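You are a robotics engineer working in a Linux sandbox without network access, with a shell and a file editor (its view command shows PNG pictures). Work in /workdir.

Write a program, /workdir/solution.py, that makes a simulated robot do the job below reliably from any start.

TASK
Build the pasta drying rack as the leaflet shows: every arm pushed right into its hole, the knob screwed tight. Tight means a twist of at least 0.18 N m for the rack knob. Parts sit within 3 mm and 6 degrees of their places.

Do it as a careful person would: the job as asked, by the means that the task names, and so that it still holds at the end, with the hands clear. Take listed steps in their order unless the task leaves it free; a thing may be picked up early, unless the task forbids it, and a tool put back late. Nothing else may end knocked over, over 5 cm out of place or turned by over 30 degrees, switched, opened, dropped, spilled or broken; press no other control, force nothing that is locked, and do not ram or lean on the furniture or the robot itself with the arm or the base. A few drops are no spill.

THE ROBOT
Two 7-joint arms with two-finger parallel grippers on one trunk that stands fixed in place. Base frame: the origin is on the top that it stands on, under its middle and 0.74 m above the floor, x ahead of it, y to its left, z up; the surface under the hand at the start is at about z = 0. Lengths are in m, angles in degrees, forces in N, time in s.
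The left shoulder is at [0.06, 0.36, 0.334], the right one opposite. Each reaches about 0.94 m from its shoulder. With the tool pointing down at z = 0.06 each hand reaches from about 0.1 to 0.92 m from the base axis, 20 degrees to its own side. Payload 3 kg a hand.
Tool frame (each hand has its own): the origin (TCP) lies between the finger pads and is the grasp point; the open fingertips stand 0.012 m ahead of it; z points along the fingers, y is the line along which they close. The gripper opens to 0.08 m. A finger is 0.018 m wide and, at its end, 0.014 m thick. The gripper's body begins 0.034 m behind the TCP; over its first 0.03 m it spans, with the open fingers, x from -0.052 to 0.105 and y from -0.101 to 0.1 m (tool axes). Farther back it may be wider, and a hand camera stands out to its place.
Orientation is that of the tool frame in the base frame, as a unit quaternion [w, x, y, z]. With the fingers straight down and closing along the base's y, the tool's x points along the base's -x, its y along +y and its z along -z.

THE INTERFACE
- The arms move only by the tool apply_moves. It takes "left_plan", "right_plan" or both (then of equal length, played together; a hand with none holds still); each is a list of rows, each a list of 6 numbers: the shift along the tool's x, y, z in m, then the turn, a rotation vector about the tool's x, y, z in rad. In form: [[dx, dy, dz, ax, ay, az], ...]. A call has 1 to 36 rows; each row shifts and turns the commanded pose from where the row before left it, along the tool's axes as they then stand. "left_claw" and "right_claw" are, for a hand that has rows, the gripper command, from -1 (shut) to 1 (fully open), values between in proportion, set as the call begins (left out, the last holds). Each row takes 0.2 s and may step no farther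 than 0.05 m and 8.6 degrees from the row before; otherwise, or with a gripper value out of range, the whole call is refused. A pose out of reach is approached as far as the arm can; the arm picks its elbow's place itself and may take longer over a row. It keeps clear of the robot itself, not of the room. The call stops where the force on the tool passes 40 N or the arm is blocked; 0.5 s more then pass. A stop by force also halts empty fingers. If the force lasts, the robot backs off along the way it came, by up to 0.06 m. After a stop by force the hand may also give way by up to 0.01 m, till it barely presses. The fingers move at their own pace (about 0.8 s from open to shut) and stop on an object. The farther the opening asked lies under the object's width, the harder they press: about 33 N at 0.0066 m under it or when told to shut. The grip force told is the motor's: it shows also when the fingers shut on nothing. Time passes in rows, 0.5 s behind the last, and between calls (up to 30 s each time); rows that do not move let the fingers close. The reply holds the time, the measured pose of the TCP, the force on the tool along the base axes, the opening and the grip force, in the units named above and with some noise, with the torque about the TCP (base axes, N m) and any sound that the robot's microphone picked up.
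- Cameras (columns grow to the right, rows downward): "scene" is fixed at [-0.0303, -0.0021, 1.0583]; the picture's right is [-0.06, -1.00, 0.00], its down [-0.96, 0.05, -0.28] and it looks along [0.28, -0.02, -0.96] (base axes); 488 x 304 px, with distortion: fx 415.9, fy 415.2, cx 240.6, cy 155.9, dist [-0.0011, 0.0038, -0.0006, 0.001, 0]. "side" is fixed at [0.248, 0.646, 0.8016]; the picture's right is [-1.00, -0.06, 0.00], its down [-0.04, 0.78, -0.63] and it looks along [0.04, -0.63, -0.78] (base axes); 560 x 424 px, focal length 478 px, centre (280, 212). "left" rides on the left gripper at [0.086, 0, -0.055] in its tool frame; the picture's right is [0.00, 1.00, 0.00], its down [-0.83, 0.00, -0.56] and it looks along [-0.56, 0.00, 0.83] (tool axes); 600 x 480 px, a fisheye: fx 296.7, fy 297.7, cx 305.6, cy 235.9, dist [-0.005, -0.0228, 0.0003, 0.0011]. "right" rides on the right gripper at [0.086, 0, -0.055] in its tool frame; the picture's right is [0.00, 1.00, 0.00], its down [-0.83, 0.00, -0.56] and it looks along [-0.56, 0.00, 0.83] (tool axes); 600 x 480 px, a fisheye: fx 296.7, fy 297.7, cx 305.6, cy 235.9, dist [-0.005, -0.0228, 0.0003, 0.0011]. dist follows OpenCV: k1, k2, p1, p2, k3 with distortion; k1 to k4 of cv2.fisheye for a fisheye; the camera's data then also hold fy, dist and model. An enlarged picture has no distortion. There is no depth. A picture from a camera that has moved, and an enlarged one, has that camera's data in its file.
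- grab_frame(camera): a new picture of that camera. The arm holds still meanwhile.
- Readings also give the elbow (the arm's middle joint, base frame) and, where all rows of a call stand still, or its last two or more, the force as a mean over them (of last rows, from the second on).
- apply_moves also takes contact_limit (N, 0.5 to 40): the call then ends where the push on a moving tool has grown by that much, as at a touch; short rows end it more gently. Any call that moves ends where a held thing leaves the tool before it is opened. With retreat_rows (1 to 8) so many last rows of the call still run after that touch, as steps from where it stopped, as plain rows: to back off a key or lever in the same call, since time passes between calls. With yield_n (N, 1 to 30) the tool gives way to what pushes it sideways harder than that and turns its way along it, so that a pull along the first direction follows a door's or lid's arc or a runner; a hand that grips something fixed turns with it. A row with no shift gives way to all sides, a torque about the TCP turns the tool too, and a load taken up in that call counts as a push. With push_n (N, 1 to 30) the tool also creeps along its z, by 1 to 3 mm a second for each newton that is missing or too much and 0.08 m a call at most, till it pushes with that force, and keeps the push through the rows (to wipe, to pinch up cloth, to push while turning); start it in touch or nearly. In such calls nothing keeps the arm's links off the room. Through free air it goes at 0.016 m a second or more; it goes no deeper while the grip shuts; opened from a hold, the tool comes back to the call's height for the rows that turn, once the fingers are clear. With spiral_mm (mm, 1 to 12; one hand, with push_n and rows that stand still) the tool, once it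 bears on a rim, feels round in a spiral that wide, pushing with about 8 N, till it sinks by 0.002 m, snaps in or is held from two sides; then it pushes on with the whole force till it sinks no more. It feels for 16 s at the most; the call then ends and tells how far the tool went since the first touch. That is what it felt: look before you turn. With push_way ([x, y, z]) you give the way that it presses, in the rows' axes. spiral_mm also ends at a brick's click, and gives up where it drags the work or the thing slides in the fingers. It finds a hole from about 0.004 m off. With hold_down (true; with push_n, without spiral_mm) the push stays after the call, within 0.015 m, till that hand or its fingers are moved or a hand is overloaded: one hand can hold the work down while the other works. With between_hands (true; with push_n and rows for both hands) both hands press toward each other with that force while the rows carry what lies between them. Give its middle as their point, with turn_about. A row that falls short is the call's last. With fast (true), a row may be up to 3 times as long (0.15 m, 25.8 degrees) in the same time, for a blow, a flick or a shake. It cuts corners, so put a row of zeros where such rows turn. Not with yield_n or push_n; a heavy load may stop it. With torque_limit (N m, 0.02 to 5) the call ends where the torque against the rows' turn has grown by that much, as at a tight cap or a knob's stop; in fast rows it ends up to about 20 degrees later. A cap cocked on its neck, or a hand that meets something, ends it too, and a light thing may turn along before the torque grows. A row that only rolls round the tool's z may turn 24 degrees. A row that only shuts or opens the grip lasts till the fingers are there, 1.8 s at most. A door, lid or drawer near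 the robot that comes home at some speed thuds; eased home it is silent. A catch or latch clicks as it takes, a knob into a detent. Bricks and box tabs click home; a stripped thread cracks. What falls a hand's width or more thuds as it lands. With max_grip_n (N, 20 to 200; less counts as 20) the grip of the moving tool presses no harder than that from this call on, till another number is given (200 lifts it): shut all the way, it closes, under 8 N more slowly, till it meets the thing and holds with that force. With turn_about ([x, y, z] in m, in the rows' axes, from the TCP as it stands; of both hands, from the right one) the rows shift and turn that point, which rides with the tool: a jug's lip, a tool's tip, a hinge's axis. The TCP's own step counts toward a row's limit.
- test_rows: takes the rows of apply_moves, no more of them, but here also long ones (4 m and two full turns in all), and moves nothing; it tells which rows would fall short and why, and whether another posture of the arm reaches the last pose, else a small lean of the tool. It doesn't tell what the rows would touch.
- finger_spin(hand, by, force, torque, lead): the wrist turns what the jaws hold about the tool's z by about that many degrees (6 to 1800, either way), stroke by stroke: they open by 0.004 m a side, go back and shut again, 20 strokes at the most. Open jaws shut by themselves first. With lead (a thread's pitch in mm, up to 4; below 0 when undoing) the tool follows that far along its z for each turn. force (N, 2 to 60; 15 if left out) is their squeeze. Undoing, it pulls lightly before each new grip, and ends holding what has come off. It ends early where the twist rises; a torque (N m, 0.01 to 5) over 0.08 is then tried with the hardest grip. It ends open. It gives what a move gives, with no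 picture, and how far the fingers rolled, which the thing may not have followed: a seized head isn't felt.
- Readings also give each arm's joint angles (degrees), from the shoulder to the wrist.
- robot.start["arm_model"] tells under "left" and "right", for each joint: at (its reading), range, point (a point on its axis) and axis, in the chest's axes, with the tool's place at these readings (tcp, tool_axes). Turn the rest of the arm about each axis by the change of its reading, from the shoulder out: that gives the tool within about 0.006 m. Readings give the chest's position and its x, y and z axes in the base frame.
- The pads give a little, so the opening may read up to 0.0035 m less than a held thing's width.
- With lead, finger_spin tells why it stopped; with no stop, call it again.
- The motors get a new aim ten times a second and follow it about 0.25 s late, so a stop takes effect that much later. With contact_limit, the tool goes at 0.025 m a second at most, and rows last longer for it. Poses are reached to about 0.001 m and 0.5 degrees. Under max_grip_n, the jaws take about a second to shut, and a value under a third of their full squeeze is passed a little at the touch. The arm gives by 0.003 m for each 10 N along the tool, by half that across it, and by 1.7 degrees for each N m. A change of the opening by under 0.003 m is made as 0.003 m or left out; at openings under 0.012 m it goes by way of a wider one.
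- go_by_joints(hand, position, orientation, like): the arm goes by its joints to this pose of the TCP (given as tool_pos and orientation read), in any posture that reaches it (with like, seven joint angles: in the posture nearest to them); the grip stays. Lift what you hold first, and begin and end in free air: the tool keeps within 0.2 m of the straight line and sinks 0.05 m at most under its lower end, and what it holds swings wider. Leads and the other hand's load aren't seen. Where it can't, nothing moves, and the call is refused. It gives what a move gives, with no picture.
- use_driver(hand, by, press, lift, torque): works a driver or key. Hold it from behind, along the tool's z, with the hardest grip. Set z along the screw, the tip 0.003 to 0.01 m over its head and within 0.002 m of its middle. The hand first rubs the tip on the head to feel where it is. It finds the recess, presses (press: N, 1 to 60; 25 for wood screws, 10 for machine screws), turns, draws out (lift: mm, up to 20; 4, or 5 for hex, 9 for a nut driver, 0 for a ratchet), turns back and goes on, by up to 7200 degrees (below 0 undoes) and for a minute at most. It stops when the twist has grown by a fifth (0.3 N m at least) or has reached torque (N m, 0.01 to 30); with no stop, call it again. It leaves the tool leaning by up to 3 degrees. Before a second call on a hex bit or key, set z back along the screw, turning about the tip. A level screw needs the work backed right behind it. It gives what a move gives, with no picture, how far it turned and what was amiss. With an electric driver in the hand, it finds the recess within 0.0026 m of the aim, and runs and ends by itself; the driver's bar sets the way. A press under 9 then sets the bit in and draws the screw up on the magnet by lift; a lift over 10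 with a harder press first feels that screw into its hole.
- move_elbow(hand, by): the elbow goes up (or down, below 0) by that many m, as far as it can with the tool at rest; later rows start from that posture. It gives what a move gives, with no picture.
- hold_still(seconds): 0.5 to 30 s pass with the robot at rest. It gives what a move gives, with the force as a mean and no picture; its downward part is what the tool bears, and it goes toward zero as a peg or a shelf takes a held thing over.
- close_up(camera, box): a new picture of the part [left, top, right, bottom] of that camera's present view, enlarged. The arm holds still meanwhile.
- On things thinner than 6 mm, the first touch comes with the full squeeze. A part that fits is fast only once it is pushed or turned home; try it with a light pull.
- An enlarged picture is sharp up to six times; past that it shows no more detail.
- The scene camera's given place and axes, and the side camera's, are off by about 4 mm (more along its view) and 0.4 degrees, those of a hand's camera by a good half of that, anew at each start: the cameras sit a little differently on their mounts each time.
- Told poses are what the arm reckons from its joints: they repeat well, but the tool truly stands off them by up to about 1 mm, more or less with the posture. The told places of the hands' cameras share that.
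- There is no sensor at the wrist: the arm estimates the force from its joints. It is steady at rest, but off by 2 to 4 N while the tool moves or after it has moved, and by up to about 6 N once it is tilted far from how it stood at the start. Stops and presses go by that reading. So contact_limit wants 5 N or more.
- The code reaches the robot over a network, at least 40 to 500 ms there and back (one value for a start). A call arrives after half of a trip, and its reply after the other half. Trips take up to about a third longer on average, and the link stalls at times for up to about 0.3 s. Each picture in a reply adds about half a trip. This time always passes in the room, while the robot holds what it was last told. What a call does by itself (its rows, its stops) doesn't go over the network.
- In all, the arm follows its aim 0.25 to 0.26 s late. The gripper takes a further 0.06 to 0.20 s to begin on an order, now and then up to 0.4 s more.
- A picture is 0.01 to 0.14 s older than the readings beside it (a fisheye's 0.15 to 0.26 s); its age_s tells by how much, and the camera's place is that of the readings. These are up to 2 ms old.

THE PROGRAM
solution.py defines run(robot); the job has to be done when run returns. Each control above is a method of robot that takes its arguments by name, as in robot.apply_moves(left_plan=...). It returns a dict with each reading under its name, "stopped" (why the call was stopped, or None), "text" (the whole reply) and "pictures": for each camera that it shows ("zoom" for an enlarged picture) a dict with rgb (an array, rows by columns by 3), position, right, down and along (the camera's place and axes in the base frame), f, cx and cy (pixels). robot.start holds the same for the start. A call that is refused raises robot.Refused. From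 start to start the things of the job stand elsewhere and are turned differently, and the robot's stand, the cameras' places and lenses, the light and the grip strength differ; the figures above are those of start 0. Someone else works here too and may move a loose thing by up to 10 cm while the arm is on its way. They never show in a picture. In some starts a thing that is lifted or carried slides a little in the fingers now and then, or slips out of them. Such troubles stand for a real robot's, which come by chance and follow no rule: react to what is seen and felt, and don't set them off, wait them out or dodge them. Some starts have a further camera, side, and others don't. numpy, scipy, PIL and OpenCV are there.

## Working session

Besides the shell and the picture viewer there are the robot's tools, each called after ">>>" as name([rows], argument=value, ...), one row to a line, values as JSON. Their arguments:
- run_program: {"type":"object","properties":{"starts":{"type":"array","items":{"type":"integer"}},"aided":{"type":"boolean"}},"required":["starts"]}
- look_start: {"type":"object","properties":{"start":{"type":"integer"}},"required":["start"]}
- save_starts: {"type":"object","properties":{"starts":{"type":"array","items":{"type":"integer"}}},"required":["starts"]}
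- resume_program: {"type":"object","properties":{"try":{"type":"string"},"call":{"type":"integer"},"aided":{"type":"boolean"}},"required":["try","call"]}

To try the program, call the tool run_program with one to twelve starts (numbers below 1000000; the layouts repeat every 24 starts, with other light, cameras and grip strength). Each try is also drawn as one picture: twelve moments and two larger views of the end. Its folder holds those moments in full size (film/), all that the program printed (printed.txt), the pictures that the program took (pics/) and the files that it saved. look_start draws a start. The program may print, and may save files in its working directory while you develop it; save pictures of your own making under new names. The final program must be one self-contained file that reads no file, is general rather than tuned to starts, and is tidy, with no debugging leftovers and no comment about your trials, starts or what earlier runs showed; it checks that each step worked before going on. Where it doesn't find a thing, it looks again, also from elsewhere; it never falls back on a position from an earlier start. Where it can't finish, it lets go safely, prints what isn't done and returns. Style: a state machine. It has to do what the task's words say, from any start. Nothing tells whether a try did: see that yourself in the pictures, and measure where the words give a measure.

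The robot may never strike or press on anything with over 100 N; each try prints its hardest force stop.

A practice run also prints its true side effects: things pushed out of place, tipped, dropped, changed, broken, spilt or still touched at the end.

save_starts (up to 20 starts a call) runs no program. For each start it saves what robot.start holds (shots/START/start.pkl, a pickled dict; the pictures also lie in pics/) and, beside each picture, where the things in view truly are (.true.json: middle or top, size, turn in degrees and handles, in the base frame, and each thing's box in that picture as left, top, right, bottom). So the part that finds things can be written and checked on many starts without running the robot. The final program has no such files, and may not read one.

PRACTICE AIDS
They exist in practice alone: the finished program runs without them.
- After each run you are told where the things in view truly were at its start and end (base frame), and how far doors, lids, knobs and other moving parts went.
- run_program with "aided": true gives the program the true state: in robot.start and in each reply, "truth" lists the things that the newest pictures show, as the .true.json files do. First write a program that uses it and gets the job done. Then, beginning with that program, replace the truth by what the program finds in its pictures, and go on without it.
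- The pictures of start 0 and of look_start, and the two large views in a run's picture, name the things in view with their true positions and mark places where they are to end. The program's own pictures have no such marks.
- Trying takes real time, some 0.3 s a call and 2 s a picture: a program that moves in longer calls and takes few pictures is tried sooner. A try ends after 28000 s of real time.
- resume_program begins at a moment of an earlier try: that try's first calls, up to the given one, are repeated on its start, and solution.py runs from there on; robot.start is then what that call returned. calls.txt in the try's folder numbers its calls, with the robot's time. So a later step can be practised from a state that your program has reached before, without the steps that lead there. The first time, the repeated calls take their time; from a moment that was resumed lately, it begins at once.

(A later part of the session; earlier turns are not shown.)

>>> run_program(starts=[0,1,2])

```text
start 0: the program ran to its end; ended at 597 s after 314 calls; force stops 0; side effects: none; picture: runs/036_start0/film.png
truly, at the start (base frame, m): pasta rack stand middle [0.226, -0.043, 0.141], turned 176.0 degrees; green rack hub middle [0.029, 0.1, 0.013], turned -106.0 degrees; rack arm middle [0.34, 0.34, 0.024], turned 0.0 degrees; rack arm middle [0.334, -0.232, 0.024], turned 1.0 degrees; rack arm middle [0.34, 0.3, 0.024], turned 0.0 degrees; rack arm middle [0.334, -0.272, 0.024], turned 1.0 degrees; rack spacer middle [0.215, -0.2, 0.019], turned -124.0 degrees; white rack hub middle [0.198, 0.33, 0.021], turned -60.0 degrees; rack arm middle [0.34, 0.26, 0.024], turned 0.0 degrees; rack arm middle [0.335, -0.312, 0.024], turned 1.0 degrees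; rack arm middle [0.34, 0.22, 0.024], turned 0.0 degrees; rack arm middle [0.335, -0.352, 0.024], turned 1.0 degrees; rack spacer middle [0.303, -0.169, 0.011], turned 6.0 degrees; red rack hub middle [0.198, 0.24, 0.021], turned -30.0 degrees; rack arm middle [0.34, 0.18, 0.024], turned 0.0 degrees; rack arm middle [0.336, -0.392, 0.024], turned 1.0 degrees
truly, at the end (base frame, m): pasta rack stand middle [0.226, -0.043, 0.141], turned 176.0 degrees; green rack hub middle [0.558, -0.506, 0.029], turned 177.0 degrees; rack arm middle [0.34, 0.34, 0.024], turned 0.0 degrees; rack arm middle [0.334, -0.232, 0.024], turned 1.0 degrees; rack arm middle [0.34, 0.3, 0.024], turned 0.0 degrees; rack arm middle [0.334, -0.272, 0.024], turned 1.0 degrees; rack spacer middle [0.497, 0.25, 0.011], turned -78.0 degrees; white rack hub middle [0.198, 0.33, 0.021], turned -60.0 degrees; rack arm middle [0.34, 0.26, 0.024], turned 0.0 degrees; rack arm middle [0.335, -0.312, 0.024], turned 1.0 degrees; rack arm middle [0.34, 0.22, 0.024], turned 0.0 degrees; rack arm middle [0.335, -0.352, 0.024], turned 1.0 degrees; rack spacer middle [0.303, -0.169, 0.011], turned 6.0 degrees; red rack hub middle [0.498, -0.471, 0.013], turned 75.0 degrees; rack arm middle [0.34, 0.18, 0.024], turned 0.0 degrees; rack arm middle [0.336, -0.392, 0.024], turned 1.0 degrees
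Not done: 1 x green hub not fitted; 2 x spacer not fitted; 1 x white hub not fitted; 1 x red hub not fitted; 1 x knob not fitted; 12 x arm not fitted; the knob is not tight (the next green hub can't be reached).

start 1: the program ran to its end; ended at 1359 s after 658 calls; force stops 0; side effects: none; picture: runs/036_start1/film.png
truly, at the start (base frame, m): pasta rack stand middle [0.29, 0.015, 0.141], turned -90.0 degrees; green rack hub middle [0.162, 0.157, 0.013], turned -41.0 degrees; rack arm middle [0.39, 0.39, 0.024], turned 0.0 degrees; rack arm middle [0.39, -0.175, 0.024], turned 0.0 degrees; rack arm middle [0.39, 0.35, 0.024], turned 0.0 degrees; rack arm middle [0.39, -0.215, 0.024], turned 0.0 degrees; rack spacer middle [0.396, -0.11, 0.011], turned -122.0 degrees; white rack hub middle [0.067, 0.207, 0.013], turned -83.0 degrees; rack arm middle [0.39, 0.31, 0.024], turned 0.0 degrees; rack arm middle [0.39, -0.255, 0.024], turned 0.0 degrees; rack arm middle [0.39, 0.27, 0.024], turned 0.0 degrees; rack arm middle [0.39, -0.295, 0.024], turned 0.0 degrees; rack spacer middle [0.314, -0.129, 0.016], turned -91.0 degrees; red rack hub middle [0.213, 0.354, 0.021], turned 72.0 degrees; rack arm middle [0.39, 0.23, 0.024], turned 0.0 degrees; rack arm middle [0.39, -0.335, 0.024], turned 0.0 degrees
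truly, at the end (base frame, m): pasta rack stand middle [0.29, 0.015, 0.141], turned -90.0 degrees; green rack hub middle [0.29, 0.015, 0.163], turned -90.0 degrees; rack arm middle [0.216, 0.061, 0.256], turned -32.0 degrees; rack arm middle [0.29, 0.102, 0.159], turned 90.0 degrees; rack arm middle [0.246, -0.06, 0.256], turned 60.0 degrees; rack arm middle [0.377, 0.014, 0.159], turned 180.0 degrees; rack spacer middle [0.29, 0.015, 0.187], turned -92.0 degrees; white rack hub middle [0.29, 0.015, 0.211], turned -60.0 degrees; rack arm middle [0.333, -0.06, 0.208], turned 120.0 degrees; rack arm middle [0.214, -0.028, 0.208], turned 29.0 degrees; rack arm middle [0.246, 0.09, 0.208], turned -60.0 degrees; rack arm middle [0.365, 0.058, 0.208], turned -150.0 degrees; rack spacer middle [0.29, 0.016, 0.235], turned 40.0 degrees; red rack hub middle [0.29, 0.015, 0.259], turned 60.0 degrees; rack arm middle [0.203, 0.015, 0.16], turned 0.0 degrees; rack arm middle [0.333, 0.091, 0.256], turned -120.0 degrees
The rack is built.

start 2: the program ran to its end; ended at 1774 s after 933 calls; force stops 0; side effects: none; picture: runs/036_start2/film.png
truly, at the start (base frame, m): pasta rack stand middle [0.342, -0.159, 0.141], turned -168.0 degrees; green rack hub middle [0.199, 0.028, 0.02], turned 75.0 degrees; rack arm middle [0.39, 0.24, 0.024], turned 0.0 degrees; rack arm middle [0.371, -0.321, 0.024], turned 5.0 degrees; rack arm middle [0.39, 0.2, 0.024], turned 0.0 degrees; rack arm middle [0.375, -0.361, 0.024], turned 5.0 degrees; rack spacer middle [0.236, -0.383, 0.019], turned 145.0 degrees; white rack hub middle [0.241, 0.242, 0.021], turned 91.0 degrees; rack arm middle [0.39, 0.16, 0.024], turned 0.0 degrees; rack arm middle [0.379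, -0.401, 0.024], turned 5.0 degrees; rack arm middle [0.39, 0.12, 0.024], turned 0.0 degrees; rack arm middle [0.382, -0.441, 0.024], turned 5.0 degrees; rack spacer middle [0.266, -0.457, 0.019], turned 149.0 degrees; red rack hub middle [0.054, 0.179, 0.013], turned 120.0 degrees; rack arm middle [0.39, 0.08, 0.024], turned 0.0 degrees; rack arm middle [0.386, -0.481, 0.024], turned 5.0 degrees
truly, at the end (base frame, m): pasta rack stand middle [0.35, -0.16, 0.141], turned -168.0 degrees; green rack hub middle [0.35, -0.16, 0.163], turned 11.0 degrees; rack arm middle [0.433, -0.187, 0.256], turned -18.0 degrees; rack arm middle [0.265, -0.178, 0.159], turned -168.0 degrees; rack arm middle [0.286, -0.217, 0.207], turned 42.0 degrees; rack arm middle [0.374, -0.362, 0.024], turned 5.0 degrees; rack spacer middle [0.35, -0.159, 0.187], turned 152.0 degrees; white rack hub middle [0.351, -0.159, 0.211], turned 132.0 degrees; rack arm middle [0.41, -0.223, 0.207], turned 133.0 degrees; rack arm middle [0.268, -0.133, 0.256], turned -18.0 degrees; rack arm middle [0.435, -0.143, 0.159], turned -169.0 degrees; rack arm middle [0.293, -0.094, 0.207], turned 131.0 degrees; rack spacer middle [0.351, -0.16, 0.235], turned -167.0 degrees; red rack hub middle [0.351, -0.16, 0.259], turned 162.0 degrees; rack arm middle [0.333, -0.075, 0.16], turned 101.0 degrees; rack arm middle [0.416, -0.102, 0.207], turned -138.0 degrees
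Not done: 1 x knob not fitted; 1 x arm not fitted; the knob is not tight (the next arm can't be reached).
```

```bash
cd /workdir; grep -v '^ *[0-9]* *[0-9.]* c[0-9]*   ' runs/036_start0/log.txt | cut -c1-420 | head -60; tail -1 runs/036_start1/log.txt | cut -c1-100;  tail -1 runs/036_start2/log.txt | cut -c1-100
```

```text
    7    7.0 c6 SURVEY -> FIND_STAND 0.695 -0.695 0.600 (np.float64(0.4700000000000003), np.float64(-0.21999999999999928), np.float64(0.10000000000000096))
    9    7.0 c8 FIND_STAND -> CHOOSE 
    9    7.0 c8 CHOOSE -> CALIBRATE 
   10    7.0 c8 REFUSED go_by_joints it found no way there; nothing moved
   54   53.6 c44 CALIBRATE -> CHOOSE {'left': ([-0.5, 0.8, 2.2], [0.13, 0.17, 0.14]), 'right': ([0.3, 0.4, 3.4], [-0.02, 0.0, -0.01])} yaw -4.1
   54   53.6 c44 CHOOSE -> SEARCH 
  117  117.2 c75 SEARCH -> CHOOSE arm(0.340,0.140,24,q1.39) spa(0.303,-0.168,14,q1.34) arm(0.334,-0.272,22,q1.26) arm(0.335,-0.352,23,q1.30) arm(0.335,-0.312,23,q1.27) spa(0.216,-0.199,17,q1.29) gre(0.030,0.101,13,q1.35) red(0.198,0.240,20,q1.10) whi(0.198,0.330,21,q1.17) arm(0.340,0.260,23,q1.37) arm(0.339,0.179,23,q1.39) arm(0.340,0.300,24,q1.36) arm(0.340,0.340,23,q1.35) arm(0.340,0.220,23,q1.37) kno(0.195,-0.414,
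  117  117.2 c75 CHOOSE -> MOVE_STAND 
  119  117.2 c75 MOVE_STAND -> CHOOSE 
  121  117.2 c75 CHOOSE -> PICK spacer [215.9, -199.5, 17.1] left SET_DOWN None score 0.37 q[50.0, 34.0, 20.0, 108.0, 8.0, 52.0, 47.0]
  132  134.1 c83 PICK -> SET_DOWN 
  141  140.7 c88 STOP apply_moves stopped in row 7 (left hand): the force on the tool changed by as much as was asked
  142  145.7 c90 SET_DOWN -> CHOOSE 
  143  145.7 c90 CHOOSE -> PICK red hub [197.5, 239.7, 20.0] right SET_DOWN None score 0.46 q[34.0, 33.0, 36.0, 128.0, -34.0, 10.0, -189.0]
  159  168.3 c103 PICK -> SET_DOWN 
  171  179.7 c109 STOP apply_moves stopped in row 6 (right hand): the force on the tool changed by as much as was asked
  173  184.8 c111 SET_DOWN -> CHOOSE 
  173  184.8 c111 CHOOSE -> PICK knob [195.3, -414.2, 24.2] right SET_DOWN None score -0.57 q[-40.0, 9.0, 5.0, 158.0, 8.0, 63.0, 3.0]
  184  197.2 c120 PICK -> SET_DOWN 
  195  207.1 c126 STOP apply_moves stopped in row 6 (right hand): the force on the tool changed by as much as was asked
  197  211.9 c128 SET_DOWN -> CHOOSE 
  198  211.9 c128 SETBACK choose the next green hub can't be reached
  198  211.9 c128 RECOVER -> CHOOSE 
  198  211.9 c128 CHOOSE -> SEARCH 
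  207  219.4 c133 SEARCH -> CHOOSE arm(0.340,0.140,24,q1.39) spa(0.303,-0.168,14,q1.34) arm(0.334,-0.272,22,q1.26) arm(0.335,-0.352,23,q1.30) arm(0.335,-0.312,23,q1.27) whi(0.198,0.330,21,q1.17) arm(0.340,0.260,23,q1.37) arm(0.339,0.179,23,q1.39) arm(0.340,0.300,24,q1.36) arm(0.340,0.340,23,q1.35) arm(0.340,0.220,23,q1.37) arm(0.335,-0.393,21,q1.24) arm(0.336,-0.433,22,q1.28) arm(0.334,-0.232,21,q1.25) spa(0.496,0.24
  207  219.4 c133 SETBACK choose the next green hub can't be reached
  207  219.4 c133 RECOVER -> CHOOSE 
  207  219.4 c133 CHOOSE -> INSPECT 
  216  227.3 c139 INSPECT -> CHOOSE 
  216  227.3 c139 CHOOSE -> SEARCH 
  222  232.2 c142 SEARCH -> CHOOSE arm(0.340,0.140,24,q1.39) spa(0.303,-0.168,14,q1.34) arm(0.334,-0.272,22,q1.26) arm(0.335,-0.352,23,q1.30) arm(0.335,-0.312,23,q1.27) whi(0.198,0.330,21,q1.17) arm(0.340,0.260,23,q1.37) arm(0.339,0.179,23,q1.39) arm(0.340,0.300,24,q1.36) arm(0.340,0.340,23,q1.35) arm(0.340,0.220,23,q1.37) arm(0.335,-0.393,21,q1.24) arm(0.336,-0.433,22,q1.28) arm(0.334,-0.232,21,q1.25) spa(0.496,0.24
  223  232.2 c142 SETBACK choose the next green hub can't be reached
  223  232.2 c142 RECOVER -> CHOOSE 
  223  232.2 c142 CHOOSE -> INSPECT 
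  231  239.4 c148 INSPECT -> CHOOSE 
  231  239.4 c148 CHOOSE -> SEARCH 
  242  250.8 c154 SEARCH -> CHOOSE arm(0.340,0.140,24,q1.39) spa(0.303,-0.168,14,q1.34) arm(0.334,-0.272,22,q1.26) arm(0.335,-0.352,23,q1.30) arm(0.335,-0.312,23,q1.27) whi(0.198,0.330,21,q1.17) arm(0.340,0.260,23,q1.37) arm(0.339,0.179,23,q1.39) arm(0.340,0.300,24,q1.36) arm(0.340,0.340,23,q1.35) arm(0.340,0.220,23,q1.37) arm(0.335,-0.393,21,q1.24) arm(0.336,-0.433,22,q1.28) arm(0.334,-0.232,21,q1.25) spa(0.496,0.24
  244  250.8 c154 CHOOSE -> PICK green hub [29.9, 100.4, 15.6] left SET_DOWN None score -0.61 q[96.0, -7.0, 10.0, 172.0, 140.0, 7.0, -164.0]
  266  277.1 c160 PICK -> CHOOSE 
  267  277.1 c160 CHOOSE -> PICK green hub [28.4, 99.7, 10.8] right SET_DOWN None score -0.35 q[35.0, 44.0, 46.0, 117.0, -1.0, 62.0, 48.0]
  291  309.0 c175 PICK -> SET_DOWN 
  311  326.5 c184 STOP apply_moves stopped in row 6 (right hand): the force on the tool changed by as much as was asked
  313  331.4 c186 SET_DOWN -> CHOOSE 
  313  331.4 c186 CHOOSE -> SEARCH 
  442  461.9 c237 SEARCH -> CHOOSE arm(0.340,0.140,24,q1.39) arm(0.334,-0.272,22,q1.26) arm(0.335,-0.352,23,q1.30) arm(0.335,-0.312,23,q1.27) arm(0.340,0.260,23,q1.37) arm(0.339,0.179,23,q1.39) arm(0.340,0.300,24,q1.36) arm(0.340,0.340,23,q1.35) arm(0.340,0.220,23,q1.37) arm(0.335,-0.393,21,q1.24) arm(0.336,-0.433,22,q1.28) arm(0.334,-0.232,21,q1.25) red(0.498,-0.472,13,q1.41) kno(0.418,-0.550,20,q1.15) whi(0.385,-0.
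  442  461.9 c237 SETBACK choose the next green hub can't be reached
  442  461.9 c237 RECOVER -> CHOOSE 
  442  461.9 c237 CHOOSE -> INSPECT 
  449  469.5 c243 INSPECT -> CHOOSE 
  449  469.5 c243 CHOOSE -> SEARCH 
  454  474.7 c246 SEARCH -> CHOOSE arm(0.340,0.140,24,q1.39) arm(0.334,-0.272,22,q1.26) arm(0.335,-0.352,23,q1.30) arm(0.335,-0.312,23,q1.27) arm(0.340,0.260,23,q1.37) arm(0.339,0.179,23,q1.39) arm(0.340,0.300,24,q1.36) arm(0.340,0.340,23,q1.35) arm(0.340,0.220,23,q1.37) arm(0.335,-0.393,21,q1.24) arm(0.336,-0.433,22,q1.28) arm(0.334,-0.232,21,q1.25) red(0.498,-0.472,13,q1.41) kno(0.418,-0.550,20,q1.15) whi(0.385,-0.
  455  474.7 c246 CHOOSE -> PICK green hub [357.9, 201.3, 32.8] right SET_DOWN None score -0.44 q[84.0, 29.0, -22.0, 123.0, 90.0, 23.0, -107.0]
  462  485.3 c250 SETBACK pick the green hub is not where it was
  462  485.3 c250 RECOVER -> CHOOSE 
  462  485.3 c250 CHOOSE -> INSPECT 
  470  492.8 c257 INSPECT -> CHOOSE 
  470  492.8 c257 CHOOSE -> SEARCH 
  476  498.0 c260 SEARCH -> CHOOSE arm(0.340,0.140,24,q1.39) arm(0.334,-0.272,22,q1.26) arm(0.335,-0.352,23,q1.30) arm(0.335,-0.312,23,q1.27) arm(0.340,0.260,23,q1.37) arm(0.339,0.179,23,q1.39) arm(0.340,0.300,24,q1.36) arm(0.340,0.340,23,q1.35) arm(0.340,0.220,23,q1.37) arm(0.335,-0.393,21,q1.24) arm(0.336,-0.433,22,q1.28) arm(0.334,-0.232,21,q1.25) red(0.498,-0.472,13,q1.41) kno(0.418,-0.550,20,q1.15) whi(0.385,-0.
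  479  498.0 c260 CHOOSE -> PICK green hub [363.0, 162.0, 34.7] left SET_DOWN None score 0.33 q[11.0, 19.0, 36.0, 137.0, -37.0, 63.0, -194.0]
  493  521.9 c269 SETBACK pick the green hub is not where it was
 1540 1359.0 c658 FINISH -> END 
 1852 1774.2 c933 FINISH -> END 
```

View /workdir/runs/036_start0/film.png

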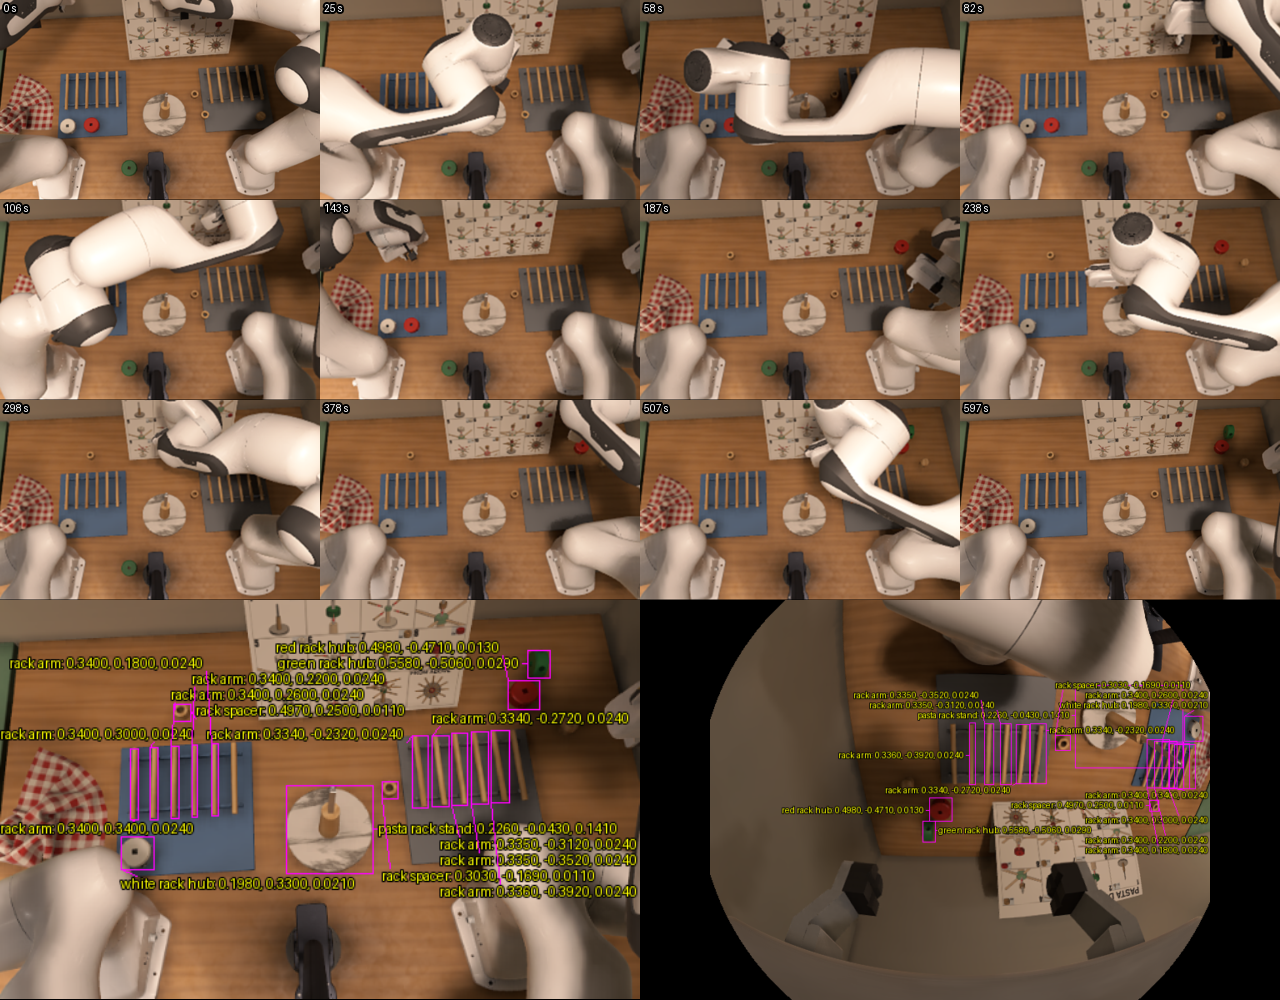

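```bash
cd /workdir && grep -n 'c1[5-8][0-9] ' runs/036_start0/log.txt | cut -c1-260 | grep -v SEARCH; awk '$1>=160 && $1<=186' runs/036_start0/moves.txt | cut -c1-200
```

```text
98:  237  250.8 c153   at left 0.54 [65.7, 65.3, 369.7] dq 2.0
100:  244  250.8 c154 CHOOSE -> PICK green hub [29.9, 100.4, 15.6] left SET_DOWN None score -0.61 q[96.0, -7.0, 10.0, 172.0, 140.0, 7.0, -164.0]
101:  265  277.1 c159   at left -0.63 [39.9, 124.2, 89.8] dq 5.0
102:  266  277.1 c160   fit pick q0.76 s1.00 p[28.4, 99.7, 10.8] d[-2.6, 0.1, 4.4] [-1.8, -14.2, -0.0] yaw20.8 
103:  266  277.1 c160 PICK -> CHOOSE 
104:  267  277.1 c160 CHOOSE -> PICK green hub [28.4, 99.7, 10.8] right SET_DOWN None score -0.35 q[35.0, 44.0, 46.0, 117.0, -1.0, 62.0, 48.0]
105:  284  301.6 c169   at right 0.10 [71.3, 128.0, 69.8] dq 1.0
106:  285  301.6 c170   fit pick q0.99 s1.00 p[29.3, 100.8, 11.0] d[-1.4, -0.3, -0.3] [0.4, -2.8, 0.0] yaw-117.4 
107:  287  305.2 c172   feel left 0.4 F [2.8, 2.7, 0.3] off [-0.2, 0.5, -0.4]
108:  288  306.9 c173   shut 0.0568
109:  291  309.0 c175   fit grip q0.94 s1.00 p[70.9, 128.9, 65.6] d[0.9, 0.7, -0.2] [-0.1, 0.0, -0.1] yaw-117.4 
110:  291  309.0 c175 PICK -> SET_DOWN 
111:  308  325.4 c182   at right -0.39 [559.9, -478.3, 100.4] dq 1.0
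112:  311  326.5 c184 STOP apply_moves stopped in row 6 (right hand): the force on the tool changed by as much as was asked
113:  311  328.4 c184   feel left 9.7 F [0.7, 1.3, -0.6] off [-4.1, 0.3, -8.9]
114:  313  331.4 c186 SET_DOWN -> CHOOSE 
116:  318  341.0 c189   at right 0.74 [510.5, -518.3, 370.2] dq 1.0
161 281.5 go_by l 0 [383.5, 61.1, 204.3] [0.258, 0.613, 0.72, -0.2] F [-1.2, 1.8, -1.9] M [-0.27, -0.08, 0.11] w 0.0745 q [50.4, -9.8, -6.2, 155.4, 85.4, 19.3, -116.3] 
162 284.4 go_by l 0 [578.2, 506.7, 334.2] [0.29, 0.23, 0.927, -0.054] F [-0.5, 1.5, -1.4] M [-0.06, 0.04, -0.08] w 0.0745 q [13.4, -12.2, -31.6, 138.3, 33.9, 30.7, -73.1] 
163 287.3 go_by l 0 [121.4, 949.6, 431.0] [0.101, -0.353, 0.909, 0.198] F [-0.8, -0.5, 0.8] M [0.07, -0.06, 0.04] w 0.0745 q [-26.1, -13.8, -54.6, 121.0, -17.9, 42.2, -29.5] 
164 289.8 go_by l 0 [268.5, 683.9, 490.2] [0.125, -0.171, 0.977, -0.008] F [-1.1, 0.0, 0.2] M [0.11, -0.05, 0.01] w 0.0745 q [-23.6, -43.2, -27.7, 132.7, -9.6, 75.9, -25.1] 
165 291.5 go_by l 0 [194.8, 415.3, 497.6] [-0.014, -0.002, 1.0, -0.004] F [-1.0, 0.4, -0.8] M [0.11, 0.01, 0.02] w 0.0745 q [-22.0, -72.2, 0.0, 144.1, -0.2, 109.8, -21.9] 
166 295.4 go_by r 0 [310.5, -399.4, 253.3] [-0.383, 0.066, 0.917, -0.092] F [1.8, 1.3, -0.4] M [0.15, 0.19, 0.19] w 0.0496 q [-1.5, -14.7, -0.6, 147.6, -8.4, 92.8, 9.4] 
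167 297.9 go_by r 0 [434.5, -121.2, 224.3] [0.008, -0.2, 0.974, -0.103] F [1.1, -0.6, -2.2] M [0.11, -0.05, -0.06] w 0.0496 q [-16.5, -10.5, 52.4, 143.1, -3.9, 47.3, 14.6] 
168 300.3 go_by r 0 [70.2, 128.3, 69.7] [-0.346, -0.259, 0.895, -0.11] F [1.4, 0.1, -0.6] M [0.08, 0.08, 0.22] w 0.0496 q [35.6, 43.5, 44.7, 117.2, 0.4, 61.3, 47.4] 
169 301.6 apply r 3 [71.3, 128.0, 69.8] [-0.35, -0.259, 0.893, -0.111] F [2.2, 0.4, 0.0] M [0.05, 0.23, -0.02] w 0.0738 q [35.5, 43.7, 44.6, 116.9, 0.5, 61.8, 47.2] 
171 303.1 apply r 2 [48.4, 112.6, 41.7] [-0.33, -0.263, 0.901, -0.099] F [3.4, 2.1, -2.0] M [-0.26, 0.47, 0.22] w 0.0738 q [37.2, 44.0, 43.8, 122.2, -0.7, 53.1, 47.7] 
172 305.2 apply r 7 [29.4, 101.5, 15.2] [-0.329, -0.265, 0.901, -0.095] F [2.8, 2.7, 0.3] M [0.09, 0.22, 0.12] w 0.0738 q [39.3, 46.4, 42.4, 124.3, -1.5, 48.0, 48.0] 
173 306.9 apply r 1 [29.3, 101.3, 15.5] [-0.331, -0.263, 0.901, -0.095] F [0.6, 1.9, -0.7] M [-0.2, 0.04, 0.09] w 0.0568 q [39.1, 46.4, 42.5, 124.4, -1.3, 48.0, 48.0] 
174 309.0 apply r 7 [71.7, 129.1, 69.4] [-0.331, -0.263, 0.901, -0.094] F [1.0, 0.4, -2.4] M [-0.14, 0.22, 0.18] w 0.0568 q [35.6, 41.9, 44.5, 119.0, 0.5, 58.3, 46.5] 
176 314.0 go_by r 0 [287.4, -28.8, 308.7] [-0.248, -0.118, 0.958, -0.081] F [1.7, 1.7, -2.9] M [-0.12, 0.39, 0.21] w 0.0568 q [6.1, -8.8, 41.9, 127.5, 16.3, 88.2, 27.4] 
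177 316.3 go_by r 0 [238.0, -157.1, 426.5] [-0.194, 0.051, 0.979, -0.035] F [1.6, 0.5, -1.3] M [0.14, 0.13, 0.14] w 0.0568 q [-23.4, -59.0, 40.0, 136.2, 31.9, 117.4, 8.6] 
178 318.6 go_by r 0 [381.1, -399.4, 274.4] [-0.057, 0.133, 0.984, 0.102] F [1.7, -0.8, 0.0] M [0.22, 0.25, 0.12] w 0.0568 q [-2.0, -32.7, -10.5, 157.9, 6.5, 61.7, 1.5] 
179 320.7 go_by r 0 [458.7, -425.2, 168.7] [-0.085, 0.467, 0.88, -0.034] F [0.2, -0.8, -1.7] M [0.11, 0.03, 0.07] w 0.0568 q [26.1, -3.7, -35.6, 147.7, -3.7, 45.9, 49.6] 
180 322.9 go_by r 0 [560.4, -478.3, 160.8] [0.183, 0.684, 0.682, -0.183] F [1.3, 0.3, -1.8] M [-0.01, 0.19, -0.19] w 0.0568 q [59.7, 25.2, -66.2, 137.2, -13.9, 30.6, 98.2] 
181 324.1 go_by r 0 [560.0, -478.4, 100.5] [0.183, 0.684, 0.682, -0.183] F [0.8, -0.9, -1.1] M [0.29, 0.24, 0.17] w 0.0568 q [50.3, 33.1, -55.3, 136.7, -8.4, 23.0, 97.8] 
182 325.4 apply r 3 [559.9, -478.3, 100.4] [0.183, 0.684, 0.682, -0.183] F [1.0, -0.9, -0.8] M [0.29, 0.24, 0.15] w 0.0568 q [50.3, 33.1, -55.3, 136.7, -8.4, 23.1, 97.8] 
183 326.5 apply r 2 [559.1, -515.7, 53.5] [0.184, 0.681, 0.685, -0.182] F [0.8, -0.1, -0.5] M [0.26, 0.15, 0.0] w 0.0568 q [39.5, 39.9, -47.9, 134.8, -5.9, 15.4, 94.6] 
184 328.4 apply r 6 [560.0, -514.8, 33.3] [0.183, 0.681, 0.685, -0.183] F [0.7, 1.3, -0.6] M [-0.02, -0.05, 0.12] w 0.0568 q [37.4, 42.8, -45.3, 133.5, -4.7, 13.9, 95.1] stopped in row 6 (right hand):
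185 329.7 apply r 1 [560.0, -514.8, 33.3] [0.183, 0.681, 0.685, -0.183] F [0.4, 0.7, -1.7] M [-0.01, -0.02, 0.13] w 0.0738 q [37.4, 42.8, -45.3, 133.5, -4.7, 13.9, 95.1] 
186 331.4 apply r 5 [559.6, -478.6, 100.1] [0.183, 0.684, 0.682, -0.183] F [0.6, -0.1, -1.4] M [0.08, -0.05, 0.02] w 0.0738 q [50.7, 33.5, -55.6, 136.7, -7.4, 23.1, 97.1] 
```

```bash
cd /workdir && grep -v '^ *[0-9]* *[0-9.]* c[0-9]*   ' runs/036_start2/log.txt | grep -v 'CHOOSE -> [^P]\|PICK -> \(INS\|THR\|SET\)' | cut -c1-150 | sed -n '4,200p' | head -120
```

```text
  130  147.2 c75 SEARCH -> CHOOSE arm(0.389,0.079,22,q1.34) arm(0.389,0.039,23,q1.33) arm(0.388,0.120,21,q1.30) arm(0.382,-0.442,24,q1.31) arm(0.378,-
  158  177.5 c89 MOVE_STAND -> CHOOSE 
  164  177.5 c89 CHOOSE -> PICK knob [248.8, -514.8, 24.2] right SET_DOWN None score 0.41 q[-27.0, -7.0, -15.0, 166.0, 2.0, 41.0, -179.0]
  186  207.1 c102 STOP apply_moves stopped in row 7 (right hand): the force on the tool changed by as much as was asked
  188  212.8 c104 SET_DOWN -> CHOOSE 
  189  212.8 c104 CHOOSE -> PICK green hub [197.8, 26.0, 16.9] right THREAD None score 0.70 q[62.0, 10.0, 8.0, 144.0, -2.0, 36.0, -137.0]
  223  251.8 c126 THREAD -> CHOOSE 
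  224  251.8 c126 CHOOSE -> PICK arm [369.7, -322.0, 19.5] left INSERT (0, 2) score 0.54 q[77.0, 54.0, -16.0, 73.0, 16.0, 56.0, -117.0]
  277  309.6 c156 INSERT -> CHOOSE 
  277  309.6 c156 CHOOSE -> PUSH 
  277  309.6 c156 SETBACK push out of reach
  277  309.6 c156 RECOVER -> CHOOSE 
  305  346.3 c174 INSPECT -> CHOOSE 
  306  346.3 c174 CHOOSE -> PICK arm [389.0, 38.7, 23.0] left INSERT (0, 3) score 1.10 q[49.0, 11.0, -5.0, 145.0, 2.0, 23.0, -137.0]
  352  398.2 c204 INSERT -> CHOOSE 
  352  398.2 c204 CHOOSE -> PUSH 
  363  415.8 c212 PUSH -> CHOOSE 
  390  449.3 c231 INSPECT -> CHOOSE 
  391  449.3 c231 CHOOSE -> PICK arm [389.3, 79.1, 22.2] left INSERT (0, 1) score 0.90 q[34.0, 8.0, 6.0, 150.0, -3.0, 21.0, -137.0]
  437  499.7 c260 INSERT -> CHOOSE 
  438  499.7 c260 CHOOSE -> PICK arm [388.5, 120.0, 21.1] left INSERT (0, 0) score 0.78 q[42.0, 6.0, -6.0, 155.0, 2.0, 20.0, 34.0]
  486  550.5 c289 INSERT -> CHOOSE 
  486  550.5 c289 CHOOSE -> PICK spacer [237.0, -385.3, 18.8] left THREAD None score -0.10 q[37.0, 63.0, 48.0, 80.0, -31.0, 46.0, -51.0]
  500  550.5 c289 SETBACK pick no free path
  500  550.5 c289 RECOVER -> CHOOSE 
  551  615.8 c316 INSPECT -> CHOOSE 
  552  615.8 c316 CHOOSE -> PICK spacer [237.0, -385.3, 18.8] left THREAD None score -0.10 q[53.0, 76.0, 44.0, 42.0, -24.0, 78.0, -103.0]
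  592  655.9 c338 THREAD -> CHOOSE 
  592  655.9 c338 CHOOSE -> PICK white hub [241.8, 240.3, 18.1] right THREAD None score 0.61 q[45.0, 31.0, 24.0, 119.0, 14.0, 24.0, 97.0]
  636  705.0 c363 THREAD -> CHOOSE 
  637  705.0 c363 CHOOSE -> PICK arm [390.3, 158.5, 22.2] right INSERT (2, 3) score 0.68 q[56.0, 30.0, 2.0, 113.0, -2.0, 37.0, 59.0]
  688  754.9 c390 INSERT -> CHOOSE 
  690  754.9 c390 CHOOSE -> PICK arm [386.4, -482.2, 25.0] right INSERT (2, 0) score 0.68 q[-13.0, -3.0, -8.0, 165.0, -1.0, 17.0, -25.0]
  747  810.7 c420 INSERT -> CHOOSE 
  748  810.7 c420 CHOOSE -> PICK arm [381.8, -441.5, 24.4] right INSERT (2, 1) score 0.51 q[-13.0, 6.0, 2.0, 150.0, -8.0, 44.0, -189.0]
  804  866.9 c447 INSERT -> CHOOSE 
  805  866.9 c447 CHOOSE -> PICK arm [390.3, 198.8, 22.0] left INSERT (2, 2) score 0.24 q[10.0, 0.0, 16.0, 162.0, -1.0, 17.0, 27.0]
  875  925.9 c480 INSERT -> CHOOSE 
  876  925.9 c480 CHOOSE -> PICK spacer [266.6, -458.0, 17.5] right THREAD None score 0.23 q[-22.0, -9.0, 2.0, 170.0, -11.0, 38.0, -10.0]
  920  973.5 c505 THREAD -> CHOOSE 
  921  973.5 c505 CHOOSE -> PICK red hub [53.5, 176.7, 13.3] right THREAD None score 0.21 q[91.0, 20.0, -3.0, 134.0, 53.0, 25.0, 69.0]
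  964 1009.9 c526 THREAD -> CHOOSE 
  966 1009.9 c526 CHOOSE -> PICK arm [389.9, -522.0, 24.9] right INSERT (4, 2) score 0.42 q[-12.0, -0.0, -14.0, 162.0, -0.0, 18.0, -31.0]
 1028 1058.1 c554 INSERT -> CHOOSE 
 1029 1058.1 c554 CHOOSE -> PICK arm [388.9, 238.5, 22.1] right INSERT (4, 3) score 0.90 q[56.0, 40.0, 6.0, 95.0, -5.0, 45.0, -116.0]
 1111 1116.0 c586 INSERT -> CHOOSE 
 1112 1116.0 c586 CHOOSE -> PICK arm [378.2, -401.7, 24.0] right SET_DOWN None score -0.13 q[-43.0, 21.0, 38.0, 137.0, -19.0, 64.0, 6.0]
 1140 1145.0 c601 STOP apply_moves stopped in row 6 (right hand): the force on the tool changed by as much as was asked
 1143 1151.2 c603 SET_DOWN -> CHOOSE 
 1151 1155.4 c606 SEARCH -> CHOOSE arm(0.374,-0.362,20,q1.20) kno(0.432,-0.609,17,q0.00) arm(0.577,-0.500,3,q1.03)
 1151 1155.4 c606 CHOOSE -> PICK arm [577.2, -499.6, 3.3] right INSERT (4, 1) score 0.05 q[-12.0, 22.0, -2.0, 130.0, 6.0, 28.0, 72.0]
 1210 1202.8 c632 INSERT -> CHOOSE 
 1211 1202.8 c632 SETBACK choose the next arm can't be reached
 1211 1202.8 c632 RECOVER -> CHOOSE 
 1257 1245.9 c658 INSPECT -> CHOOSE 
 1264 1253.1 c661 SEARCH -> CHOOSE kno(0.432,-0.609,17,q0.00) arm(0.375,-0.363,22,q1.25)
 1265 1253.1 c661 SETBACK choose the next arm can't be reached
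 1265 1253.1 c661 RECOVER -> CHOOSE 
 1310 1294.1 c686 INSPECT -> CHOOSE 
 1320 1303.9 c689 SEARCH -> CHOOSE kno(0.432,-0.609,17,q0.00) arm(0.375,-0.364,22,q1.12)
 1320 1303.9 c689 SETBACK choose the next arm can't be reached
 1320 1303.9 c689 RECOVER -> CHOOSE 
 1368 1349.9 c715 INSPECT -> CHOOSE 
 1377 1358.2 c718 SEARCH -> CHOOSE kno(0.432,-0.609,17,q0.00) arm(0.375,-0.363,23,q1.11)
 1377 1358.2 c718 SETBACK choose the next arm can't be reached
 1377 1358.2 c718 RECOVER -> CHOOSE 
 1429 1403.2 c744 INSPECT -> CHOOSE 
 1437 1410.9 c747 SEARCH -> CHOOSE kno(0.432,-0.609,17,q0.00) arm(0.374,-0.363,24,q1.36)
 1438 1410.9 c747 SETBACK choose the next arm can't be reached
 1438 1410.9 c747 RECOVER -> CHOOSE 
 1487 1452.9 c772 INSPECT -> CHOOSE 
 1498 1464.5 c776 SEARCH -> CHOOSE kno(0.432,-0.609,17,q0.00) arm(0.375,-0.364,22,q1.13)
 1498 1464.5 c776 SETBACK choose the next arm can't be reached
 1498 1464.5 c776 RECOVER -> CHOOSE 
 1547 1509.8 c802 INSPECT -> CHOOSE 
 1556 1517.7 c805 SEARCH -> CHOOSE kno(0.432,-0.609,17,q0.00) arm(0.370,-0.363,10,q1.18)
 1556 1517.7 c805 SETBACK choose the next arm can't be reached
 1556 1517.7 c805 RECOVER -> CHOOSE 
 1601 1557.8 c830 INSPECT -> CHOOSE 
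 1609 1565.4 c833 SEARCH -> CHOOSE kno(0.432,-0.609,17,q0.00) arm(0.374,-0.362,22,q1.13)
 1609 1565.4 c833 CHOOSE -> PICK arm [374.1, -361.9, 21.9] right SET_DOWN None score -0.92 q[-70.0, 61.0, 73.0, 125.0, -51.0, 87.0, 36.0]
 1637 1592.7 c841 STOP apply_moves stopped in row 7 (right hand): the force on the tool changed by as much as was asked
 1638 1595.3 c842 STOP apply_moves stopped in row 2 (right hand): the force on the tool changed by as much as was asked
 1638 1597.0 c842 SETBACK pick the hand met something at the arm
 1640 1599.0 c843 RECOVER -> CHOOSE 
 1701 1653.1 c872 INSPECT -> CHOOSE 
 1709 1660.8 c875 SEARCH -> CHOOSE kno(0.432,-0.609,17,q0.00) arm(0.375,-0.361,16,q1.32)
 1710 1660.8 c875 SETBACK choose the next arm can't be reached
 1710 1660.8 c875 RECOVER -> CHOOSE 
 1776 1704.4 c900 INSPECT -> CHOOSE 
 1783 1711.8 c903 SEARCH -> CHOOSE kno(0.432,-0.609,17,q0.00) arm(0.374,-0.363,24,q1.15)
 1784 1711.8 c903 SETBACK choose the next arm can't be reached
 1784 1711.8 c903 RECOVER -> CHOOSE 
 1833 1752.8 c928 INSPECT -> CHOOSE 
 1843 1761.9 c931 SEARCH -> CHOOSE kno(0.432,-0.609,17,q0.00) arm(0.374,-0.364,21,q1.14)
 1844 1761.9 c931 SETBACK choose the next arm can't be reached
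 1844 1761.9 c931 RECOVER -> FINISH 
 1852 1774.2 c933 FINISH -> END 
```

```bash
cd /workdir && grep 'fit arm\|  arm \|pressed\|fit hub' runs/036_start2/log.txt | cut -c14-150 | head -48; ls dev; ls shots | tr '\n' ' '
```

```text
c142   fit hub q0.76 s0.90 p[351.0, -160.3, 162.5] d[0.7, 0.3, -0.7] [-0.1, 0.0, -0.2] yaw11.4 
c151   pressed [-4.9, -0.5, -0.6] -1.0
c155   fit hub q0.69 s0.90 p[351.2, -160.2, 163.0] d[0.3, 0.1, -0.3] [-0.2, -1.8, 0.5] yaw12.0 
c156   fit arm q0.68 s0.85 p[337.8, -163.0, 162.9] d[-0.2, -0.1, 1.7] [-0.3, -0.9, 0.0] yaw-168.5 
c156   arm (0, 2) True PROUD
c160   fit hub q0.90 s0.94 p[351.0, -160.3, 162.8] d[-0.3, -0.1, -0.4] [-0.2, -1.6, -0.1] yaw11.4 
c161   fit arm q0.17 s0.80 p[362.5, -157.6, 163.2] d[-0.0, -0.4, -0.2] [1.9, -0.0, 0.0] yaw11.5 
c161   fit arm q0.16 s0.87 p[372.8, -155.4, 162.8] d[0.0, -0.5, 2.4] [2.0, 0.0, 0.0] yaw11.5 
c161   arm (0, 0) False 
c164   fit hub q0.82 s0.92 p[351.2, -160.4, 163.3] d[0.2, -0.1, 0.1] [-0.4, -1.8, -0.1] yaw11.4 
c165   fit arm q0.11 s0.84 p[347.8, -141.9, 163.0] d[0.0, 0.4, 6.8] [-4.4, 0.0, 0.0] yaw101.6 
c165   fit arm q0.14 s0.88 p[344.8, -135.9, 162.8] d[0.1, -1.3, 5.3] [5.2, 0.2, -0.0] yaw101.3 
c165   arm (0, 1) False 
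c168   fit hub q0.88 s0.86 p[350.7, -160.3, 163.1] d[-0.5, 0.2, -0.1] [-0.3, -1.5, 0.1] yaw11.6 
c169   fit arm q0.85 s0.81 p[338.9, -162.8, 162.9] d[-0.2, -0.1, 0.1] [0.1, -0.5, 0.0] yaw-168.5 
c169   arm (0, 2) True 
c173   fit hub q0.84 s0.92 p[350.8, -160.2, 162.6] d[0.2, 0.1, -0.6] [-0.1, -1.9, 0.4] yaw11.9 
c174   fit arm q0.12 s0.79 p[353.1, -170.5, 163.2] d[0.0, -0.2, -1.5] [-0.7, 0.0, -0.0] yaw-78.4 
c174   fit arm q0.09 s0.85 p[355.0, -179.1, 162.9] d[0.0, -0.3, -0.7] [-1.0, 0.0, 0.0] yaw-78.5 
c174   arm (0, 3) False 
c188   fit hub q0.77 s0.89 p[351.1, -160.1, 162.9] d[0.3, 0.0, -0.3] [-0.3, -2.0, -0.3] yaw11.2 
c199   pressed [-0.3, -6.4, -0.8] 0.2
c203   fit hub q0.72 s0.84 p[350.9, -159.9, 163.2] d[-0.2, 0.2, -0.0] [1.6, -2.0, -0.1] yaw11.4 
c204   fit arm q0.74 s0.86 p[354.0, -173.1, 163.0] d[-0.2, -0.4, 1.5] [-0.4, -0.6, 0.0] yaw-78.5 
c204   arm (0, 3) True PROUD
c211   pressed [-0.5, -3.2, 0.2] -0.7
c217   fit hub q0.90 s0.93 p[351.0, -159.9, 163.0] d[0.1, 0.0, -0.2] [1.7, -1.6, 0.4] yaw11.9 
c218   fit arm q0.19 s0.80 p[361.3, -157.9, 163.3] d[0.0, 0.1, -1.5] [1.6, 0.1, 0.0] yaw11.5 
c218   fit arm q0.18 s0.87 p[372.7, -155.2, 162.8] d[-0.0, -0.3, 2.2] [1.7, -0.0, 0.0] yaw11.5 
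c218   arm (0, 0) False 
c221   fit hub q0.77 s0.92 p[350.9, -160.1, 163.5] d[-0.1, -0.2, 0.2] [1.5, -1.9, -0.1] yaw11.4 
c222   fit arm q0.12 s0.84 p[348.0, -142.1, 163.0] d[0.1, 0.8, 6.2] [-4.5, 0.0, 0.0] yaw101.6 
c222   fit arm q0.14 s0.88 p[344.8, -135.9, 162.8] d[0.1, -1.1, 5.0] [5.8, 0.2, 0.0] yaw101.1 
c222   arm (0, 1) False 
c225   fit hub q0.86 s0.87 p[350.8, -160.0, 163.5] d[-0.1, 0.1, 0.3] [1.7, -1.5, -0.2] yaw11.3 
c226   fit arm q0.85 s0.81 p[338.8, -162.4, 162.9] d[-0.3, 0.1, 0.2] [0.8, -0.6, 0.0] yaw-168.4 
c226   arm (0, 2) True 
c230   fit hub q0.88 s0.85 p[350.6, -159.9, 162.7] d[-0.1, 0.2, -0.5] [1.8, -1.9, 0.2] yaw11.7 
c231   fit arm q0.86 s0.81 p[353.4, -171.7, 162.9] d[-0.3, -0.4, 0.2] [-0.0, -1.3, 0.0] yaw-78.5 
c231   arm (0, 3) True 
c244   fit hub q0.75 s0.94 p[350.6, -160.0, 163.7] d[-0.0, -0.1, 0.5] [1.6, -1.7, -0.4] yaw11.2 
c255   pressed [-1.9, 5.4, 1.4] -0.9
c259   fit hub q0.70 s0.91 p[351.2, -160.1, 163.4] d[0.6, -0.2, 0.2] [-0.3, 0.0, -0.0] yaw11.5 
c260   fit arm q0.86 s0.84 p[348.5, -148.2, 163.0] d[-0.2, -0.3, 0.2] [0.3, -0.6, -0.0] yaw101.6 
c260   arm (0, 1) True 
c272   fit hub q0.84 s0.90 p[351.2, -160.4, 162.8] d[-0.1, -0.3, -0.4] [-0.3, 0.1, 0.8] yaw12.4 
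c284   pressed [3.5, 2.2, -1.4] 0.1
c288   fit hub q0.80 s0.86 p[350.7, -160.3, 162.9] d[-0.5, 0.1, -0.3] [-0.2, 0.1, -0.1] yaw11.5 
build.sh
dims.py
ed.py
fitvis.py
free.py
hook.py
layout.py
lib0.py
lint.py
m0.png
m1.png
mod.py
mont.py
resume.sh
show.py
svy.py
t_cal.py
t_cap.py
t_gbj.py
t_park.py
t_roll.py
t_scale.py
t_spi.py
t_survey.py
t_trk.py
tile.py
truth.py
v.png
v2.png
vis.py
0 1 10 11 12 13 14 15 16 17 18 19 2 20 21 22 23 3 4 5 6 7 8 9 
```

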